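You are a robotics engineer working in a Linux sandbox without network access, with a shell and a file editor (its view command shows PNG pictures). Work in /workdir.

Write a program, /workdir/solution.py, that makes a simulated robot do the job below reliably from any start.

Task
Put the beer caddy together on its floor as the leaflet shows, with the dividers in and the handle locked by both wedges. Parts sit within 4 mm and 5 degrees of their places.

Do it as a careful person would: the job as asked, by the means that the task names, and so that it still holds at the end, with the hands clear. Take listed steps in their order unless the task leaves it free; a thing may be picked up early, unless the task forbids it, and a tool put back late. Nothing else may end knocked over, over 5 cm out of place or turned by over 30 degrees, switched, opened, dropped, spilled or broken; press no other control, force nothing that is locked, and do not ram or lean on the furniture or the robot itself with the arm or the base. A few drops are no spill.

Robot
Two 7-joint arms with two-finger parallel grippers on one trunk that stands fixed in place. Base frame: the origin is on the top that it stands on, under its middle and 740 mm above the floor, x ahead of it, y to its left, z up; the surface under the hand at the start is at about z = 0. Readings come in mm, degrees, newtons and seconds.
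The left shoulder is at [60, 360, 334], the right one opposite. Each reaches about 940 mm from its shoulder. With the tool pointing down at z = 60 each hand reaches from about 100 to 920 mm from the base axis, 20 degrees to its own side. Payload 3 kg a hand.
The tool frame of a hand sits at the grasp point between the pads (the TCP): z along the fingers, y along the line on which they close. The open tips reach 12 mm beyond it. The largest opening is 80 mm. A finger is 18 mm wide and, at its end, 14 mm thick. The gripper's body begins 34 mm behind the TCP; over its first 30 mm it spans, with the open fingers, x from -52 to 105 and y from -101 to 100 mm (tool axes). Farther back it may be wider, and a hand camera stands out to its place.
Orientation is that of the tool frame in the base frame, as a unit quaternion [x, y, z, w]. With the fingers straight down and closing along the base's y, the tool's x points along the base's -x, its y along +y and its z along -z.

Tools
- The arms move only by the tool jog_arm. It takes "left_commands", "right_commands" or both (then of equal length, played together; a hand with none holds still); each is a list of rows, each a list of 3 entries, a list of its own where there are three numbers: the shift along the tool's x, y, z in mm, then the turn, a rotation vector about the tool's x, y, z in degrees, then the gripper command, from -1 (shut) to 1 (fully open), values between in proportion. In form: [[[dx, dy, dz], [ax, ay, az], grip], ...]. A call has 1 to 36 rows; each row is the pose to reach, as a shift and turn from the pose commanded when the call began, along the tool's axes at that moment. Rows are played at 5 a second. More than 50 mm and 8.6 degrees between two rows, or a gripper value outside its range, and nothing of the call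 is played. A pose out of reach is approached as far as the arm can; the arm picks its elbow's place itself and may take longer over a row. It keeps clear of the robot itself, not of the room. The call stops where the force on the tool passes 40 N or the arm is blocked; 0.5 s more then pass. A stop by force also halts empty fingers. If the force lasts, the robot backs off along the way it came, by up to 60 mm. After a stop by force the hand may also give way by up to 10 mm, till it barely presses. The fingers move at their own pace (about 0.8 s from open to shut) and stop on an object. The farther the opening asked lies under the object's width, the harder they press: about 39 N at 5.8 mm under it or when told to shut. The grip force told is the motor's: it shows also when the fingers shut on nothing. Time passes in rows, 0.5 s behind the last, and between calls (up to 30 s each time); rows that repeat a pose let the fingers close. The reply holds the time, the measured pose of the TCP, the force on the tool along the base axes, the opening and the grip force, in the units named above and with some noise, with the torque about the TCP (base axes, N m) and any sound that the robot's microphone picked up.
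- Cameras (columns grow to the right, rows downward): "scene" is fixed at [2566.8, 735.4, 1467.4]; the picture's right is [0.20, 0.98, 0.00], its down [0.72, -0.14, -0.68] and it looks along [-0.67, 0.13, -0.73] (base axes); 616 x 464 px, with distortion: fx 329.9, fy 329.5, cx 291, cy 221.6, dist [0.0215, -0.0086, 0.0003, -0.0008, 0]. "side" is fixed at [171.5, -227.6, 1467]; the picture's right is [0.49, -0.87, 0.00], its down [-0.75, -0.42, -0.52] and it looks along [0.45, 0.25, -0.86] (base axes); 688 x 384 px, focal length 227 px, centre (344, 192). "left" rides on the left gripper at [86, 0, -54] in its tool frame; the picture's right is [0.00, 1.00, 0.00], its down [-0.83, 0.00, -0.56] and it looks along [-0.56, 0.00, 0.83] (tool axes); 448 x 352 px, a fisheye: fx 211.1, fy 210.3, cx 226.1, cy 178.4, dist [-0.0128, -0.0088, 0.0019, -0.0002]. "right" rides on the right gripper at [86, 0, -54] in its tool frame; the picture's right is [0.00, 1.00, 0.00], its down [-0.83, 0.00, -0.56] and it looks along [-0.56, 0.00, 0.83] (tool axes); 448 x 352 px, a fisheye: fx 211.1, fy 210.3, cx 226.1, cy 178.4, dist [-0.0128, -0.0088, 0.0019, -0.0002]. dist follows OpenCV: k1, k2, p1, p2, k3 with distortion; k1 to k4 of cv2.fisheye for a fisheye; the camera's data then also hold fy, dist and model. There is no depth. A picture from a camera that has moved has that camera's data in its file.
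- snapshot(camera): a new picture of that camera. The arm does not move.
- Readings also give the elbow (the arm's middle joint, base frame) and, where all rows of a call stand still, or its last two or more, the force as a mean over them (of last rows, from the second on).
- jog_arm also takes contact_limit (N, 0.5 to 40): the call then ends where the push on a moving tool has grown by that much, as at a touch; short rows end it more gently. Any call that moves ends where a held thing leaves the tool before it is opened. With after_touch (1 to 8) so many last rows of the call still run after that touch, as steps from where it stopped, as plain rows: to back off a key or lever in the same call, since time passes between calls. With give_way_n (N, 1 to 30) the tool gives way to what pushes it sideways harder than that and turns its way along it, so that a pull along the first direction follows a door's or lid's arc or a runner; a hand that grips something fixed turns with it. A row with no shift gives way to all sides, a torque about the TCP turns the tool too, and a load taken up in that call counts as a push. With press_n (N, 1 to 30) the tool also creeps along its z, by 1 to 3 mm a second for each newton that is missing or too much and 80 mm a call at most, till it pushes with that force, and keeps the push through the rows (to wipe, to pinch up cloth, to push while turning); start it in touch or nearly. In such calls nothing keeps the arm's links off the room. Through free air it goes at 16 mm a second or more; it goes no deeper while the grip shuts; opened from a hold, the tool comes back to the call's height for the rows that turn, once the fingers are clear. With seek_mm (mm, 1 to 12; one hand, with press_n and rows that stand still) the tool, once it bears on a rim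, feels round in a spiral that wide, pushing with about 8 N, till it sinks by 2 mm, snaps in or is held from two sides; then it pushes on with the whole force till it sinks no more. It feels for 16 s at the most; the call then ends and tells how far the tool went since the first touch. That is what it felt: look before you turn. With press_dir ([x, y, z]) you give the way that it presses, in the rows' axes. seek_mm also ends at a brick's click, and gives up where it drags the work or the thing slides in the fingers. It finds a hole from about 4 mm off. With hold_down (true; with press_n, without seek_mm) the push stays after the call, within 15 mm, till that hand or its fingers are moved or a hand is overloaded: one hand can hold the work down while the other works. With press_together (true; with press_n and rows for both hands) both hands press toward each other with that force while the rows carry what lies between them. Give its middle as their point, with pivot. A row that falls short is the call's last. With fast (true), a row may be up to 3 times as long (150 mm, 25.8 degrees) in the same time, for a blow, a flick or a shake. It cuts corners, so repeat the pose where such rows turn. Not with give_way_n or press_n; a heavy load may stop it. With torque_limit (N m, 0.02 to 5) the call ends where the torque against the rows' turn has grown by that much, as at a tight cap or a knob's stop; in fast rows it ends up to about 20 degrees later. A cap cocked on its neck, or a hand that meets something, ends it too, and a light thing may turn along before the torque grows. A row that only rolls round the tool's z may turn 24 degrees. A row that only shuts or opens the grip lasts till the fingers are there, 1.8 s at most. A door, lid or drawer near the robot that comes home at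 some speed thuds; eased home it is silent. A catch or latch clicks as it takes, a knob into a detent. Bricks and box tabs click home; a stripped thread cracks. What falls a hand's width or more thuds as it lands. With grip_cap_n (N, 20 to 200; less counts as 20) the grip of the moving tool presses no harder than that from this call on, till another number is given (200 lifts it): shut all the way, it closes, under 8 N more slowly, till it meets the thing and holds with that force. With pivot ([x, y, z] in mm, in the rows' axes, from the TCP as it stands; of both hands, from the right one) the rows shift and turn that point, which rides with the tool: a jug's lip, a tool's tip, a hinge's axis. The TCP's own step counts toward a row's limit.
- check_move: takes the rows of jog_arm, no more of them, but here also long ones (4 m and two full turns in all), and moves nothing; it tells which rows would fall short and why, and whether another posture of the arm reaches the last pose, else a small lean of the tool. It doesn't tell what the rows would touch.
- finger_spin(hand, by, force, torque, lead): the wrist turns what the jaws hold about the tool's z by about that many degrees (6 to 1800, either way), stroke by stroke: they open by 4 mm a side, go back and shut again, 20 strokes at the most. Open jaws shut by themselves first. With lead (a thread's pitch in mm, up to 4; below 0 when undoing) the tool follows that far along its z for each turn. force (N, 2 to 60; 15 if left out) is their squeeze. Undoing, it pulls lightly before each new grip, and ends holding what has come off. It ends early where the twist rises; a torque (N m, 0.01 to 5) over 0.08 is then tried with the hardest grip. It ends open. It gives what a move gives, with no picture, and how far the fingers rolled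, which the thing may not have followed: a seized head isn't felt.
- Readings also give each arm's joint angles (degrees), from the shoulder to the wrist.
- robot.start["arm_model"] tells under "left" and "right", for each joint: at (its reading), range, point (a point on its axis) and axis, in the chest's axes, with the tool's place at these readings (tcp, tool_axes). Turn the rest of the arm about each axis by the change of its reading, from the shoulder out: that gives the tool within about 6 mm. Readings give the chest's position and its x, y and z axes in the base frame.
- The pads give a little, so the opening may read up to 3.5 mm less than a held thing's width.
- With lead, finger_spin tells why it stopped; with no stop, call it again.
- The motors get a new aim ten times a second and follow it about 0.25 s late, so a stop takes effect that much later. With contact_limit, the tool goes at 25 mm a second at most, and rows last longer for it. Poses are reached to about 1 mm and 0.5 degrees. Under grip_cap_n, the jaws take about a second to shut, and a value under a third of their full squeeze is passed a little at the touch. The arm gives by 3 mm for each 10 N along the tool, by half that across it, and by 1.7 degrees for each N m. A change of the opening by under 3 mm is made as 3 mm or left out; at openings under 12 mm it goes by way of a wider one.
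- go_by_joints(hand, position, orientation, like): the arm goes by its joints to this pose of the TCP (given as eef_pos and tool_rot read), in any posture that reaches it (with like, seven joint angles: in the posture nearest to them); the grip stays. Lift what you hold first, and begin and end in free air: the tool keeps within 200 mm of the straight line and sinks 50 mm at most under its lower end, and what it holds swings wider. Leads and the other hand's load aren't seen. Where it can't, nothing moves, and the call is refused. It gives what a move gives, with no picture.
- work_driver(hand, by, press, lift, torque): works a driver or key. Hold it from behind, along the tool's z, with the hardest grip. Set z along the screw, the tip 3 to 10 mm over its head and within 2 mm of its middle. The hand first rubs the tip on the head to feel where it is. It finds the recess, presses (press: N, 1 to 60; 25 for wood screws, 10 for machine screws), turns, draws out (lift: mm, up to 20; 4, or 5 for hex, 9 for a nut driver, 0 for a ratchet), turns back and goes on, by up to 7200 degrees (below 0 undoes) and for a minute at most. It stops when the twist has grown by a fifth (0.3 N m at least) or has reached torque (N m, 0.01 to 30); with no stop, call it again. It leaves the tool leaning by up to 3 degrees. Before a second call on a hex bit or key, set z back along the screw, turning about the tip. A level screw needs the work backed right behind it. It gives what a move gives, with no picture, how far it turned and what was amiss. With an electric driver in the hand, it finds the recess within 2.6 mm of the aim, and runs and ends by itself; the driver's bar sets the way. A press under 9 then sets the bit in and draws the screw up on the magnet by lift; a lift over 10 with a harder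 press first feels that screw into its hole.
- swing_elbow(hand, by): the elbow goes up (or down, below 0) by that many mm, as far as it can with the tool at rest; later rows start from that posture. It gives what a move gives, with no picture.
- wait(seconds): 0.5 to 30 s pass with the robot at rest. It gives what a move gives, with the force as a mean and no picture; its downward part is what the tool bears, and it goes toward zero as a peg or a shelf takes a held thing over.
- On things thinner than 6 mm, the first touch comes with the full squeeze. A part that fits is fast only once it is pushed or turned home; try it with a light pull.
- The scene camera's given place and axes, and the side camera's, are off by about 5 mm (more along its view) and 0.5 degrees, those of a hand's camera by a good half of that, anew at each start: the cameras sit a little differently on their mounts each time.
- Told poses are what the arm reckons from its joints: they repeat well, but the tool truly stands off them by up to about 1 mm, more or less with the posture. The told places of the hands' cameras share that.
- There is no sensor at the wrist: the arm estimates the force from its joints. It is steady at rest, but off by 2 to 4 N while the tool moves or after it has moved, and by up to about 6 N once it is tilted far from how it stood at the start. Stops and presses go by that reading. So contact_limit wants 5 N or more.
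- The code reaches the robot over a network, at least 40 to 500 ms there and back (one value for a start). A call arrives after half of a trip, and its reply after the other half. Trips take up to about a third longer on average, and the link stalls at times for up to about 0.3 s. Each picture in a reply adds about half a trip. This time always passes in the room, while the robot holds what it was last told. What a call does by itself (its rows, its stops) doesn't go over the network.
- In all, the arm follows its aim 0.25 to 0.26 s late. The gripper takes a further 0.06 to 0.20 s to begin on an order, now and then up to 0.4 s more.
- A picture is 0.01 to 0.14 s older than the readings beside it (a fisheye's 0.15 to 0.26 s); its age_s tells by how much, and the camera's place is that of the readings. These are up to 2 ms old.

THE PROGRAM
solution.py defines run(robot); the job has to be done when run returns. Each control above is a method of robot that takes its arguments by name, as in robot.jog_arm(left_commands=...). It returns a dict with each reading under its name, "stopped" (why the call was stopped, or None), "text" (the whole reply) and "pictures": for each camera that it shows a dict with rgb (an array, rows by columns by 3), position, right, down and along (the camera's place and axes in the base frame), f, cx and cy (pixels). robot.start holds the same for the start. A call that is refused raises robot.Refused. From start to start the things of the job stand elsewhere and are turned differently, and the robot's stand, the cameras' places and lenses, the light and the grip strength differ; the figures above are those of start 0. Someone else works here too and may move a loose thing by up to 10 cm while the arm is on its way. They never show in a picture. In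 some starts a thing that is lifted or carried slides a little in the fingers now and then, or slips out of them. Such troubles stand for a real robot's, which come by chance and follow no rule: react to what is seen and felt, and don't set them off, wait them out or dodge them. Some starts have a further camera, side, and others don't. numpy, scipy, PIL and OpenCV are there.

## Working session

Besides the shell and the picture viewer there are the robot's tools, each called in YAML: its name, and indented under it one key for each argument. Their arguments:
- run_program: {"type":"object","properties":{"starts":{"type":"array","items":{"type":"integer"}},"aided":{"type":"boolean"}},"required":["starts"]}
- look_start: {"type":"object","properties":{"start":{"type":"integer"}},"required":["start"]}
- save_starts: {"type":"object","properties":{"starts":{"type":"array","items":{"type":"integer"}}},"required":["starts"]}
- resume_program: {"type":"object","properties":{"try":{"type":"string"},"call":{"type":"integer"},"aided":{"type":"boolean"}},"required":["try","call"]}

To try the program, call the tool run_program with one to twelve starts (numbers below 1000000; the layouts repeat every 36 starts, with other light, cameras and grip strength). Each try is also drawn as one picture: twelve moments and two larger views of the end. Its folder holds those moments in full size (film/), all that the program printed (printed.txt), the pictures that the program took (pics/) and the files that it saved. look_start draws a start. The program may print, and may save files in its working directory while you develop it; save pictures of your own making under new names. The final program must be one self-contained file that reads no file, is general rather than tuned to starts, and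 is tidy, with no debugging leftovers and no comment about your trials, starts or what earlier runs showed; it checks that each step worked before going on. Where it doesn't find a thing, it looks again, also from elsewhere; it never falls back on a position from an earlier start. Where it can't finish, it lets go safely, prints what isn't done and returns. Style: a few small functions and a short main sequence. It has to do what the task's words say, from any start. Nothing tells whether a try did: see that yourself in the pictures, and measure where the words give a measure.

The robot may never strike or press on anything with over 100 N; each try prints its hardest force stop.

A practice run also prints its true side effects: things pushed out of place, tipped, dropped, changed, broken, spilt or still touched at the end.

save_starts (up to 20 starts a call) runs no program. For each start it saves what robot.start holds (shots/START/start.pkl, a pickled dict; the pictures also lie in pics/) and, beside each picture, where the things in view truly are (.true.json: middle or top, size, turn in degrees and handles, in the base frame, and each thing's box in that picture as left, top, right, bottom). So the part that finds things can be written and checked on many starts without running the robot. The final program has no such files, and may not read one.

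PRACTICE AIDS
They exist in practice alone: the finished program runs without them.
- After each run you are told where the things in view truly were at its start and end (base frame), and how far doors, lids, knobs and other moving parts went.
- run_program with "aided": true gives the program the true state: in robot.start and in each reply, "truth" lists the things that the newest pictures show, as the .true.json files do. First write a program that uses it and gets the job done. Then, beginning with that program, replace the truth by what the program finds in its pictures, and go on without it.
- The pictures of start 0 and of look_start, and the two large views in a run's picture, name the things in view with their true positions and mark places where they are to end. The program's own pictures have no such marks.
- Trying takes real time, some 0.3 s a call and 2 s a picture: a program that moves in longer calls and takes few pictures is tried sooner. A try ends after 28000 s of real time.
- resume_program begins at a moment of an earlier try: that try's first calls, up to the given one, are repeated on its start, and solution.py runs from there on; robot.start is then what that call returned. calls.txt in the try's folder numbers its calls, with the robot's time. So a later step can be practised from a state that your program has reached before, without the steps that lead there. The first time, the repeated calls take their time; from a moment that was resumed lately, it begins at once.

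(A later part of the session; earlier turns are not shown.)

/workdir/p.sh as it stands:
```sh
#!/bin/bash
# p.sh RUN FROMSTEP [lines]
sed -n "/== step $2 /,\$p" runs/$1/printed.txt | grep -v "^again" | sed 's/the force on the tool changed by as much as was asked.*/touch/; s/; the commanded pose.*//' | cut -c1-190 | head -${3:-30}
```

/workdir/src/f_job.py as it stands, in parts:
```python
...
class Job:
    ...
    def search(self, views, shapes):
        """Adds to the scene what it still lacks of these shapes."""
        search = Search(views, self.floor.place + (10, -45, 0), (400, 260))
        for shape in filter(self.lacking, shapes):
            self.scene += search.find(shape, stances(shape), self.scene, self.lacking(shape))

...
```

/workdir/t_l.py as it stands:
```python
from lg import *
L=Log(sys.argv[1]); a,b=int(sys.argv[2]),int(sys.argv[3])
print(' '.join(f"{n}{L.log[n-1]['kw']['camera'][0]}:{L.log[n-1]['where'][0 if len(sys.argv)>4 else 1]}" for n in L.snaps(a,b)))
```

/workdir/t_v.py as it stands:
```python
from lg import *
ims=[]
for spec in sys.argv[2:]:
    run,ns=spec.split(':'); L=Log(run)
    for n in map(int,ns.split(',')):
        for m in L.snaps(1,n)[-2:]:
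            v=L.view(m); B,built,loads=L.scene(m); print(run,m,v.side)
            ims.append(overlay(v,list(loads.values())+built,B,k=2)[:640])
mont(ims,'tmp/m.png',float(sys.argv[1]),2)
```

run_program:
  starts: [10,11,12,14,15]

```text
start 10: the program ran to its end; ended at 1569 s after 949 calls; force stops 0; side effects: none; picture: runs/017_start10/film.png
truly, at the start (base frame, mm): end panel middle [850.0, -300.0, 145.0], turned 90.0 degrees; side slat middle [820.0, -110.0, 23.0], turned -90.0 degrees; side slat middle [782.0, -110.0, 23.0], turned -90.0 degrees; side slat middle [744.0, -110.0, 23.0], turned -90.0 degrees; short divider middle [875.0, -130.0, 49.0], turned -90.0 degrees; walnut wedge middle [730.0, -285.0, 36.0], turned 0.0 degrees; end panel middle [270.0, -300.0, 145.0], turned 90.0 degrees; side slat middle [376.0, -110.0, 23.0], turned -90.0 degrees; side slat middle [338.0, -110.0, 23.0], turned -90.0 degrees; side slat middle [267.0, -149.0, 19.0], turned -96.0 degrees; short divider middle [921.0, -130.0, 49.0], turned -90.0 degrees; walnut wedge middle [390.0, -285.0, 36.0], turned -180.0 degrees; long divider middle [225.0, -120.0, 52.0], turned -90.0 degrees; handle bar middle [574.0, 22.0, 9.0], turned 179.0 degrees; caddy floor middle [560.0, -165.0, 9.0], turned 180.0 degrees; caddy leaflet middle [542.0, -427.0, 133.0], turned 179.0 degrees
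truly, at the end (base frame, mm): end panel middle [668.0, -165.0, 143.0], turned 180.0 degrees; side slat middle [560.0, -93.0, 113.0], turned 180.0 degrees; side slat middle [560.0, -94.0, 75.0], turned 180.0 degrees; side slat middle [560.0, -236.0, 75.0], turned 0.0 degrees; short divider middle [595.0, -165.0, 63.0], turned -90.0 degrees; end panel middle [452.0, -165.0, 143.0], turned 0.0 degrees; side slat middle [560.0, -93.0, 37.0], turned 180.0 degrees; side slat middle [559.0, -237.0, 37.0], turned 180.0 degrees; side slat middle [560.0, -237.0, 113.0], turned 180.0 degrees; short divider middle [526.0, -165.0, 63.0], turned -90.0 degrees; long divider middle [560.0, -165.0, 60.0], turned 0.0 degrees; handle bar middle [515.0, 17.0, 9.0], turned -180.0 degrees
 tool got
TROUBLE the fingers missed the part
again [ 730.8 -283.4   35.9] 0.67
[0.88, 0.88] pick left [514.7  17.2   8.9] moved [-0.1 -0.9  0.1 -0.0  0.0 -0.0]
  #938 stopped in row 4 (left hand): the force on the tool changed by as much as was asked; the commanded pose now lies on the row's line, as far along as the tool got
TROUBLE the fingers missed the part
Stopped because the fingers missed the part. Not done: handle, wedge, wedge.
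cpu 288 
--------------------------------------------------------------------------------------------------------------------------------------------------------------------------------------------------------------------------------------------------------------------------------------------------------------------------------------------------------------------------------------------------------------------------------------------------------------------------------------------------------------------------------------------------------------------------------------------------------------------------------------------------------------------------------------------------------------------------------------------------------------------------------------------------------------------------------------------------------------------------------------------------------------------------------------------------------------------------------------------------------------------------------------------------------------------------------------------------------------------------------------------------------------------------------------------------------------------------------------------------------------------------------------------------------------------------------------------------------------------------------------------------------------------------------------------------------------------------------------------------------------------------------------------------------------------------------------------------------------------------------------------------------------------------------------------------------------------------------------------------------------------------------------------------------------------------------------------------------------------------------------------------------------------------------------------------------------------------------------------------------------------------------------------------------------------------------------------------------------------------------

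start 11: the program ran to its end; ended at 1409 s after 767 calls; force stops 0; side effects: none; picture: runs/017_start11/film.png
truly, at the start (base frame, mm): end panel middle [850.0, -300.0, 145.0], turned 90.0 degrees; side slat middle [820.0, -110.0, 23.0], turned -90.0 degrees; side slat middle [782.0, -110.0, 23.0], turned -90.0 degrees; side slat middle [744.0, -110.0, 23.0], turned -90.0 degrees; short divider middle [875.0, -130.0, 49.0], turned -90.0 degrees; walnut wedge middle [730.0, -285.0, 36.0], turned 0.0 degrees; end panel middle [270.0, -300.0, 145.0], turned 90.0 degrees; side slat middle [376.0, -110.0, 23.0], turned -90.0 degrees; side slat middle [338.0, -110.0, 23.0], turned -90.0 degrees; side slat middle [300.0, -110.0, 23.0], turned -90.0 degrees; short divider middle [921.0, -130.0, 49.0], turned -90.0 degrees; walnut wedge middle [390.0, -285.0, 36.0], turned -180.0 degrees; long divider middle [225.0, -120.0, 52.0], turned -90.0 degrees; handle bar middle [580.0, -14.0, 9.0], turned 171.0 degrees; caddy leaflet middle [500.0, -430.0, 133.0], turned -177.0 degrees; caddy floor middle [560.0, -165.0, 9.0], turned 180.0 degrees
truly, at the end (base frame, mm): end panel middle [668.0, -165.0, 143.0], turned 180.0 degrees; side slat middle [560.0, -237.0, 113.0], turned 0.0 degrees; side slat middle [561.0, -94.0, 75.0], turned -180.0 degrees; side slat middle [561.0, -237.0, 75.0], turned 0.0 degrees; short divider middle [595.0, -165.0, 63.0], turned -90.0 degrees; walnut wedge middle [730.0, -285.0, 36.0], turned 0.0 degrees; end panel middle [452.0, -166.0, 143.0], turned 0.0 degrees; side slat middle [561.0, -94.0, 37.0], turned 180.0 degrees; side slat middle [560.0, -237.0, 37.0], turned 180.0 degrees; side slat middle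 [561.0, -94.0, 113.0], turned -180.0 degrees; short divider middle [526.0, -165.0, 63.0], turned 90.0 degrees; long divider middle [561.0, -165.0, 60.0], turned 0.0 degrees; handle bar middle [547.0, 18.0, 9.0], turned 0.0 degrees
 part
again [ 731.7 -285.0   36.1] 0.64
again [ 390.1 -284.2   35.9] 0.72
[0.53, 0.53, 0.53] pick left [519.1  18.3   9.1] moved [-0.0 -1.9 -0.1  0.0 -0.0 -0.1]
  #756 stopped in row 4 (left hand): the force on the tool changed by as much as was asked; the commanded pose now lies on the row's line, as far along as the tool got
TROUBLE the fingers missed the part
Stopped because the fingers missed the part. Not done: handle, wedge, wedge.
cpu 259 
-------------------------------------------------------------------------------------------------------------------------------------------------------------------------------------------------------------------------------------------------------------------------------------------------------------------------------------------------------------------------------------------------------------------------------------------------------------------------------------------------------------------------------------------------------------------------------------------------------------------------------------------------------------------------------------------------------------------------------------------------------------------------------------------------------------------------------------------------------------------------------------------------------------------------------------------------------------------------------------------------------------------------------------------------------------------------------------------------------------------------------------------------------------------------------------------------------------------------------------------------------------------------------------------------------------------------------------------------------------------------------------------------------------------------------------------------------------------------------------------------------------------------------------------------------------------------------------------------------------------------------------------------------------------------------------------------------------------------------------------------------------------------------------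-------------------------------------------------------------------------------------------------------------------------------------------------------------------------------------------------------------------------------------------------------------------------------------------------------------------------------------------

start 12: the program ran to its end; ended at 1185 s after 705 calls; force stops 0; side effects: none; picture: runs/017_start12/film.png
truly, at the start (base frame, mm): end panel middle [850.0, -300.0, 145.0], turned 90.0 degrees; side slat middle [820.0, -110.0, 23.0], turned -90.0 degrees; side slat middle [782.0, -110.0, 23.0], turned -90.0 degrees; side slat middle [744.0, -110.0, 23.0], turned -90.0 degrees; short divider middle [875.0, -130.0, 49.0], turned -90.0 degrees; walnut wedge middle [730.0, -285.0, 36.0], turned 0.0 degrees; end panel middle [270.0, -300.0, 145.0], turned 90.0 degrees; side slat middle [376.0, -110.0, 23.0], turned -90.0 degrees; side slat middle [338.0, -110.0, 23.0], turned -90.0 degrees; side slat middle [300.0, -110.0, 23.0], turned -90.0 degrees; short divider middle [921.0, -130.0, 49.0], turned -90.0 degrees; walnut wedge middle [390.0, -285.0, 36.0], turned -180.0 degrees; long divider middle [225.0, -120.0, 52.0], turned -90.0 degrees; handle bar middle [374.0, 32.0, 9.0], turned -1.0 degrees; caddy leaflet middle [634.0, -433.0, 133.0], turned -177.0 degrees; caddy floor middle [560.0, -165.0, 9.0], turned 180.0 degrees
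truly, at the end (base frame, mm): end panel middle [673.0, -165.0, 143.0], turned 180.0 degrees; side slat middle [619.0, -193.0, 108.0], turned -165.0 degrees; side slat middle [561.0, -93.0, 75.0], turned 180.0 degrees; side slat middle [560.0, -236.0, 75.0], turned 0.0 degrees; short divider middle [875.0, -130.0, 49.0], turned -90.0 degrees; end panel middle [452.0, -165.0, 143.0], turned 0.0 degrees; side slat middle [561.0, -94.0, 37.0], turned 0.0 degrees; side slat middle [559.0, -236.0, 37.0], turned 180.0 degrees; side slat middle [561.0, -237.0, 113.0], turned 0.0 degrees; short divider middle [921.0, -130.0, 49.0], turned -90.0 degrees; long divider middle [225.0, -121.0, 52.0], turned -90.0 degrees; handle bar middle [515.0, 17.0, 9.0], turned 0.0 degrees
ED go_by_joints it found no way there; nothing moved
REFUSED go_by_joints it found no way there; nothing moved
TROUBLE the left arm may not go there
  #698 heard: thud stopped (right hand): the held thing left the tool; the commanded pose is now the measured one
TROUBLE the part slipped out of the fingers
Stopped because the part slipped out of the fingers. Not done: slat, long divider, short divider, short divider, handle, wedge, wedge.
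cpu 249 
--------------------------------------------------------------------------------------------------------------------------------------------------------------------------------------------------------------------------------------------------------------------------------------------------------------------------------------------------------------------------------------------------------------------------------------------------------------------------------------------------------------------------------------------------------------------------------------------------------------------------------------------------------------------------------------------------------------------------------------------------------------------------------------------------------------------------------------------------------------------------------------------------------------------------------------------------------------------------------------------------------------------------------------------------------------------------------------------------------------------------------------------------------------------------------------------------------------------------------------------------------------------------------------------------------------------------------------------------------------------------------------------------------------------------------------------------------------------------------------------------------------------------------------------------------------------------------------------------------------------------------------------------------------------------------------------------------------------------------------------------------------------------------------------------------------------------------------------------------------------------------------------------------------------------------------------------------------------------------------------------------------------------------------------------------------------------------------------------------------------------------

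start 14: the program ran to its end; ended at 1298 s after 795 calls; force stops 0; side effects: none; picture: runs/017_start14/film.png
truly, at the start (base frame, mm): end panel middle [850.0, -300.0, 145.0], turned 90.0 degrees; side slat middle [820.0, -110.0, 23.0], turned -90.0 degrees; side slat middle [782.0, -110.0, 23.0], turned -90.0 degrees; side slat middle [744.0, -110.0, 23.0], turned -90.0 degrees; short divider middle [875.0, -130.0, 49.0], turned -90.0 degrees; walnut wedge middle [730.0, -285.0, 36.0], turned 0.0 degrees; end panel middle [270.0, -300.0, 145.0], turned 90.0 degrees; side slat middle [376.0, -110.0, 23.0], turned -90.0 degrees; side slat middle [338.0, -110.0, 23.0], turned -90.0 degrees; side slat middle [300.0, -110.0, 23.0], turned -90.0 degrees; short divider middle [921.0, -130.0, 49.0], turned -90.0 degrees; walnut wedge middle [390.0, -285.0, 36.0], turned -180.0 degrees; long divider middle [225.0, -120.0, 52.0], turned -90.0 degrees; handle bar middle [554.0, -26.0, 9.0], turned -175.0 degrees; caddy leaflet middle [548.0, -440.0, 133.0], turned -178.0 degrees; caddy floor middle [560.0, -165.0, 9.0], turned 180.0 degrees
truly, at the end (base frame, mm): end panel middle [668.0, -165.0, 143.0], turned 180.0 degrees; side slat middle [560.0, -236.0, 113.0], turned 0.0 degrees; side slat middle [561.0, -93.0, 75.0], turned 180.0 degrees; side slat middle [560.0, -236.0, 75.0], turned 0.0 degrees; short divider middle [594.0, -164.0, 63.0], turned -90.0 degrees; walnut wedge middle [730.0, -285.0, 36.0], turned 0.0 degrees; end panel middle [452.0, -165.0, 143.0], turned 0.0 degrees; side slat middle [561.0, -93.0, 37.0], turned 180.0 degrees; side slat middle [560.0, -237.0, 37.0], turned 180.0 degrees; side slat middle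 [561.0, -93.0, 113.0], turned 180.0 degrees; short divider middle [526.0, -165.0, 63.0], turned -90.0 degrees; long divider middle [560.0, -165.0, 60.0], turned 0.0 degrees; handle bar middle [515.0, 18.0, 9.0], turned 0.0 degrees
 tool got
TROUBLE the fingers missed the part
again [ 730.4 -285.4   36.1] 0.67
[0.88, 0.88] pick left [514.4  17.7   9.8] moved [-0.1 -0.5 -0.0  0.0  0.0  0.1]
  #784 stopped in row 3 (left hand): the force on the tool changed by as much as was asked; the commanded pose now lies on the row's line, as far along as the tool got
TROUBLE the fingers missed the part
Stopped because the fingers missed the part. Not done: handle, wedge, wedge.
cpu 250 
-------------------------------------------------------------------------------------------------------------------------------------------------------------------------------------------------------------------------------------------------------------------------------------------------------------------------------------------------------------------------------------------------------------------------------------------------------------------------------------------------------------------------------------------------------------------------------------------------------------------------------------------------------------------------------------------------------------------------------------------------------------------------------------------------------------------------------------------------------------------------------------------------------------------------------------------------------------------------------------------------------------------------------------------------------------------------------------------------------------------------------------------------------------------------------------------------------------------------------------------------------------------------------------------------------------------------------------------------------------------------------------------------------------------------------------------------------------------------------------------------------------------------------------------------------------------------------------------------------------------------------------------------------------------------------------------------------------------------------------------------------------------------------------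-------------------------------------------------------------------------------------------------------------------------------------------------------------------------------------------------------------------------------------------------------------------------------------------------------------------------------------------

start 15: the program ran to its end; ended at 1385 s after 859 calls; force stops 0; side effects: none; picture: runs/017_start15/film.png
truly, at the start (base frame, mm): end panel middle [850.0, -300.0, 145.0], turned 90.0 degrees; side slat middle [820.0, -110.0, 23.0], turned -90.0 degrees; side slat middle [782.0, -110.0, 23.0], turned -90.0 degrees; side slat middle [744.0, -110.0, 23.0], turned -90.0 degrees; short divider middle [875.0, -130.0, 49.0], turned -90.0 degrees; walnut wedge middle [730.0, -285.0, 36.0], turned 0.0 degrees; end panel middle [270.0, -300.0, 145.0], turned 90.0 degrees; side slat middle [376.0, -110.0, 23.0], turned -90.0 degrees; side slat middle [338.0, -110.0, 23.0], turned -90.0 degrees; side slat middle [276.0, -147.0, 19.0], turned -94.0 degrees; short divider middle [921.0, -130.0, 49.0], turned -90.0 degrees; walnut wedge middle [390.0, -285.0, 36.0], turned -180.0 degrees; long divider middle [225.0, -120.0, 52.0], turned -90.0 degrees; handle bar middle [572.0, -25.0, 9.0], turned 12.0 degrees; caddy leaflet middle [537.0, -425.0, 133.0], turned -178.0 degrees; caddy floor middle [560.0, -165.0, 9.0], turned 180.0 degrees
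truly, at the end (base frame, mm): end panel middle [668.0, -165.0, 143.0], turned -180.0 degrees; side slat middle [559.0, -93.0, 113.0], turned 0.0 degrees; side slat middle [559.0, -94.0, 75.0], turned -180.0 degrees; side slat middle [560.0, -237.0, 75.0], turned 0.0 degrees; short divider middle [594.0, -165.0, 63.0], turned -89.0 degrees; walnut wedge middle [730.0, -285.0, 36.0], turned 0.0 degrees; end panel middle [452.0, -166.0, 143.0], turned 0.0 degrees; side slat middle [559.0, -94.0, 37.0], turned 0.0 degrees; side slat middle [560.0, -237.0, 37.0], turned -180.0 degrees; side slat middle [560.0, -237.0, 113.0], turned 0.0 degrees; short divider middle [525.0, -174.0, 138.0], turned 89.0 degrees; long divider middle [559.0, -166.0, 60.0], turned 0.0 degrees; handle bar middle [515.0, 18.0, 9.0], turned -180.0 degrees
e part does not go in
TROUBLE the part cannot be handed over
TROUBLE the part cannot be handed over
TROUBLE the part cannot be handed over
TROUBLE the part cannot be handed over
Stopped because the part cannot be handed over. Not done: short divider, handle, wedge, wedge.
  #849 stopped in row 6 (right hand): the force on the tool changed by as much as was asked; the commanded pose now lies on the row's line, as far along as the tool got
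cpu 268 
--------------------------------------------------------------------------------------------------------------------------------------------------------------------------------------------------------------------------------------------------------------------------------------------------------------------------------------------------------------------------------------------------------------------------------------------------------------------------------------------------------------------------------------------------------------------------------------------------------------------------------------------------------------------------------------------------------------------------------------------------------------------------------------------------------------------------------------------------------------------------------------------------------------------------------------------------------------------------------------------------------------------------------------------------------------------------------------------------------------------------------------------------------------------------------------------------------------------------------------------------------------------------------------------------------------------------------------------------------------------------------------------------------------------------------------------------------------------------------------------------------------------------------------------------------------------------------------------------------------------------------------------------------------------------------------------------------------------------------------------------------------------------------------------------------------------------------------------------------------------------------------------------------------------------------------------------------------------------------------------------------------------------------------------------------------------------------------------------------------------------------
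```

```bash
cd /workdir; cat > dg.py <<'EOF'
import sys,glob,re
for d in sorted(glob.glob('/workdir/runs/'+sys.argv[1])):
    out=[]; 
    for l in open(d+'/printed.txt'):
        if m:=re.match(r'== step (\S+) .*call (\d+)',l): out.append(f'[{m[1]}@{m[2]}]')
        elif 'TROUBLE' in l or 'CRASH' in l or 'Stopped b' in l: out.append('!!'+l.split('TROUBLE')[-1].strip()[:40])
        elif l.startswith('REFUSED'): out.append('R')
        elif m:=re.match(r'\s+#(\d+) (.*)',l): out.append('#'+m[1]+('t' if 'force on the tool changed' in l and 'heard' not in l else ' '+m[2][:70]))
        elif m:=re.search(r'lag (\S+) sway \[(.*?)\]',l):
            if float(m[1])>=3.2 or max([abs(float(x)) for x in m[2].split()]+[0])>=8: out.append(f'lag{m[1]}'+(f'sw{[round(float(x)) for x in m[2].split()]}' if max([abs(float(x)) for x in m[2].split()]+[0])>=8 else ''))
        elif m:=re.search(r'in hand (\S+) \[(.*?)\]',l):
            v=[float(x) for x in m[2].split()]
            if max(map(abs,v))>4 or float(m[1])<.42: out.append(f'hand{m[1]}{[round(x) for x in v]}'.replace(' ',''))
        elif m:=re.search(r'placed \[(.*?)\] (\S+)',l):
            v=[float(x) for x in m[1].split()]
            if max(map(abs,v))>2.5 or float(m[2])<.45: out.append(f'placed{m[2]}{[round(x) for x in v]}'.replace(' ',''))
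        elif l.startswith(('pressed','centre','slid')): out.append(re.sub(' +',' ',l.strip()))
    print(d.split('/')[-1],re.sub(r'(\[\S+@\d+\] )+(?=\[\S+@)','',' '.join(out)).replace('R R','RR').replace('R R','RR'))
EOF
python dg.py '017*'
```

```text
017_start10 [1@107] #115 stopped in row 9 (left hand): the held thing left the tool; the comman !!the part slipped out of the fingers #167t lag7.7 [3@231] RRR [4@292] RR [5@349] !!there is no clear way for the left arm #427t [6@436] !!there is no clear way for the left arm !!there is no clear way for the left arm !!there is no clear way for the left arm R [10@713] R hand0.27[4,0,11,0,-4,0] [11@775] #781t !!the fingers missed the part #821t !!the fingers missed the part #860t !!the fingers missed the part #898t !!the fingers missed the part #938t !!the fingers missed the part !!Stopped because the fingers missed the p
017_start11 [2@141] #176t [3@185] RRR [4@246] RR [5@303] #347t [10@545] R #569t lag17.3 [11@594] #601t !!the fingers missed the part #640t !!the fingers missed the part #678t !!the fingers missed the part #716t !!the fingers missed the part #756t !!the fingers missed the part !!Stopped because the fingers missed the p
017_start12 [3@185] RRR !!the left arm may not go there RRR [4@259] RRR !!the right arm may not go there R hand0.58[-1,-1,-10,0,-3,0] [5@327] #334t !!the fingers missed the part [6@423] #431 stopped in row 7 (right hand): the held thing left the tool; the comma !!the part slipped out of the fingers #468t !!the fingers missed the part #506t !!the fingers missed the part #544t !!the fingers missed the part RR [7@639] !!the part in the hand is not to be made o RRR !!the part in the hand is not to be made o !!the part in the hand is not to be made o RRRR !!the left arm may not go there #698 heard: thud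 stopped (right hand): the held thing left the tool; the co !!the part slipped out of the fingers !!Stopped because the part slipped out of 
017_start14 [1@109] hand0.41[-1,1,-20,0,0,0] #135t lag8.1 [3@199] RRR #251t [4@260] RR #308t [5@317] hand0.32[4,-1,-20,0,-4,0] #361t [7@423] hand0.45[2,1,-12,0,-3,0] [10@559] R hand0.33[6,0,9,0,-4,0] [11@621] #627t !!the fingers missed the part #667t !!the fingers missed the part #706t !!the fingers missed the part #744t !!the fingers missed the part #784t !!the fingers missed the part !!Stopped because the fingers missed the p
017_start15 [2@145] #180t lag4.0 #187t lag3.2 [3@196] RRR !!the left arm may not go there RRR !!the left arm may not go there RRRR #275t [4@284] #292 stopped in row 8 (left hand): the held thing left the tool; the comman !!the part slipped out of the fingers #370t [5@379] #386 stopped in row 8 (left hand): the held thing left the tool; the comman !!the part slipped out of the fingers #425 stopped in row 7 (left hand): the held thing left the tool; the comman !!the part slipped out of the fingers [6@508] RR [7@568] R [10@705] R #729t hand0.6[2,0,5,0,-3,0] lag14.5 hand0.28[6,0,9,0,-4,0] lag14.1 #746t hand0.44[0,0,5,0,-13,0] lag35.4 hand0.11[16,0,20,0,-18,0] lag42.7 hand0.34[-4,0,1,0,-6,0] lag8.2 lag4.6 #775t lag41.9 #781t lag43.5 #787t lag46.1 #793t lag49.2 #799t lag49.3 #805t lag49.8 #811t lag50.3 #817t lag49.6 #823t lag50.4 #829t lag50.7 !!the part does not go in !!the part cannot be handed over !!the part cannot be handed over !!the part cannot be handed over !!the part cannot be handed over !!Stopped because the part cannot be hande #849t
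```

```bash
cd /workdir && ./p.sh 017_start15 10 22 | cut -c1-170; ./p.sh 017_start11 10 18 | cut -c1-170; python t_l.py 017_start15 705 750;  python t_v.py 0.7 017_start15:722,731,748
```

```text
== step 10 short divider call 705 clock 1187.3 cpu 233
[0.86, 0.85] pick right [ 920.6 -131.1   50.3] moved [-0.2 -0.6  0.0 -0.1  0.0 -0.3]
width 14.0 force [-7.6 -0.8  4.0]
REFUSED go_by_joints it found no way there; nothing moved
[0.66, 0.57, 0.52] in hand 0.65 [ 0.8 -0.8 -0.7  0.0  1.0  0.0]
[0.53, 0.47, 0.46] in hand 0.59 [ 0.7  0.1 -0.2 -0.0 -0.1 -0.0]
stop [  0.0   0.0 120.0] nudge [0.0 0.0 0.0] True [ 1.7 -0.6  2.4] lag -0.8 sway [-1.7 -1.7] off [ 0.5  0.3 -1.0  0.1  0.2 -0.3]
  #729 stopped in row 11 (right hand): touch
[0.63, 0.61, 0.54] in hand 0.6 [ 2.3 -0.2  4.7 -0.0 -2.7  0.0]
stop [ 0.0  0.0 92.0] nudge [0.0 0.0 0.0] False [-0.2  1.4 -0.4] lag 14.5 sway [-1.7 -1.7] off [ 2.0  0.7 11.2  0.2 -2.9 -0.2]
[0.54, 0.47, 0.33] in hand 0.28 [ 6.1 -0.3  9.0 -0.0 -3.7 -0.0]
stop [ 0.0  0.0 92.0] nudge [0.0 0.0 0.0] True [1.1 1.3 3.0] lag 14.1 sway [-1.7 -1.7] off [ 6.0  0.1  9.5 -0.1 -3.9 -0.1]
[0.42, 0.4, 0.37] in hand 0.53 [-0.9  0.4  0.4 -0.0 -1.0 -0.0]
stop [ 0.0  0.0 92.0] nudge [0.0 0.5 0.0] True [1.4 2.6 4.6] lag 3.0 sway [-1.7  1.7] off [-2.1  1.2  1.7  0.2 -1.1 -0.1]
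  #746 stopped in row 6 (right hand): touch
[0.67, 0.54, 0.41] in hand 0.44 [  0.3  -0.2   5.2   0.0 -12.9  -0.0]
stop [ 0.0  0.0 75.0] nudge [0.0 0.0 0.0] False [ 0.5  0.1 -0.2] lag 35.4 sway [-1.7 -2.2] off [ -2.9   1.3  19.2   0.1 -13.1   0.1]
[0.62, 0.44, 0.34] in hand 0.11 [ 15.6   0.2  19.5  -0.0 -17.9   0.0]
stop [ 0.0  0.0 75.0] nudge [0.0 0.0 0.0] True [-0.9  0.0  4.3] lag 42.7 sway [-2.2 -2.2] off [ 14.9   0.2  20.2   0.1 -18.0   0.1]
[0.52, 0.43, 0.37] in hand 0.34 [-4.2  0.2  0.7 -0.0 -5.5  0.0]
stop [ 0.0  0.0 75.0] nudge [0.0 0.5 0.0] True [ 0.8 -5.6  1.4] lag 8.2 sway [-2.2 -5.0] off [-3.6  0.9  1.6  0.1 -5.6 -0.4]
[0.54, 0.42, 0.41] in hand 0.47 [-1.9  0.3  1.8 -0.0  0.8 -0.0]
== step 10 short divider call 545 clock 1006.7 cpu 219
[0.73, 0.73, 0.73] pick right [ 921.7 -130.7   49.0] moved [-0.3 -0.5  0.1 -0.0 -0.0 -0.3]
width 13.0 force [-11.2   0.2   2.5]
REFUSED go_by_joints it found no way there; nothing moved
[0.62, 0.59, 0.54] in hand 0.53 [ 2.2  0.3 -1.1  0.0 -3.8  0.0]
[0.61, 0.58, 0.54] in hand 0.6 [ 0.3 -0.2  0.3 -0.0 -1.1  0.0]
stop [  0.0   0.0 120.0] nudge [0.0 0.0 0.0] True [ 0.5  1.6 -0.9] lag 1.0 sway [ 0.6 -0.6] off [ 0.2 -0.3 -0.0  0.1 -0.9 -0.2]
  #569 stopped in row 8 (right hand): touch
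[0.69, 0.58, 0.52] in hand 0.69 [-1.0 -0.1  0.9  0.0 -1.1 -0.0]
stop [ 0.0  0.0 92.0] nudge [0.0 0.0 0.0] False [1.6 0.7 0.9] lag 17.3 sway [ 0.0 -0.6] off [-1.4 -0.3 16.2  0.3 -0.9 -0.1]
[0.59, 0.56, 0.52] in hand 0.69 [ 0.0  0.1 -0.1  0.0 -0.3 -0.0]
stop [ 0.0  0.0 92.0] nudge [0.0 0.0 0.0] True [1.4 0.9 0.5] lag 0.2 sway [ 0.0 -0.6] off [ 0.7 -0.1 -0.2 -0.0 -0.4 -0.1]
in hand 0.72 [ 0.3 -0.6 -0.3 -0.0  0.5  0.0]
stop [ 0.0  0.0 75.0] nudge [0.0 0.0 0.0] True [ 1.5 -0.6  0.9] lag -0.3 sway [ 0.0 -0.6] off [ 0.8 -0.7 -0.7 -0.1  0.4 -0.0]
in hand 0.88 [ 0.1 -0.1  0.1 -0.0  0.4 -0.0]
stop [ 0.0  0.0 34.0] nudge [0.0 0.0 0.0] True [1.7 2.2 1.5] lag 0.1 sway [ 0.6 -0.6] off [ 0.1 -0.6  0.1 -0.1 -0.0 -0.1]
placed [ 0.2 -0.3  0.1  0.2  0.4 -0.1] 0.78 [0.0 0.0]
== step 11 handle call 594 clock 1091.0 cpu 236
705l:check 709r:place 721r:measure 722l:measure 726r:measure 727l:measure 731r:measure 732l:measure 737r:measure 738l:measure 743r:measure 744l:measure 748r:measure 749l:measure
017_start15 721 right
017_start15 722 left
017_start15 727 left
017_start15 731 right
017_start15 744 left
017_start15 748 right
```

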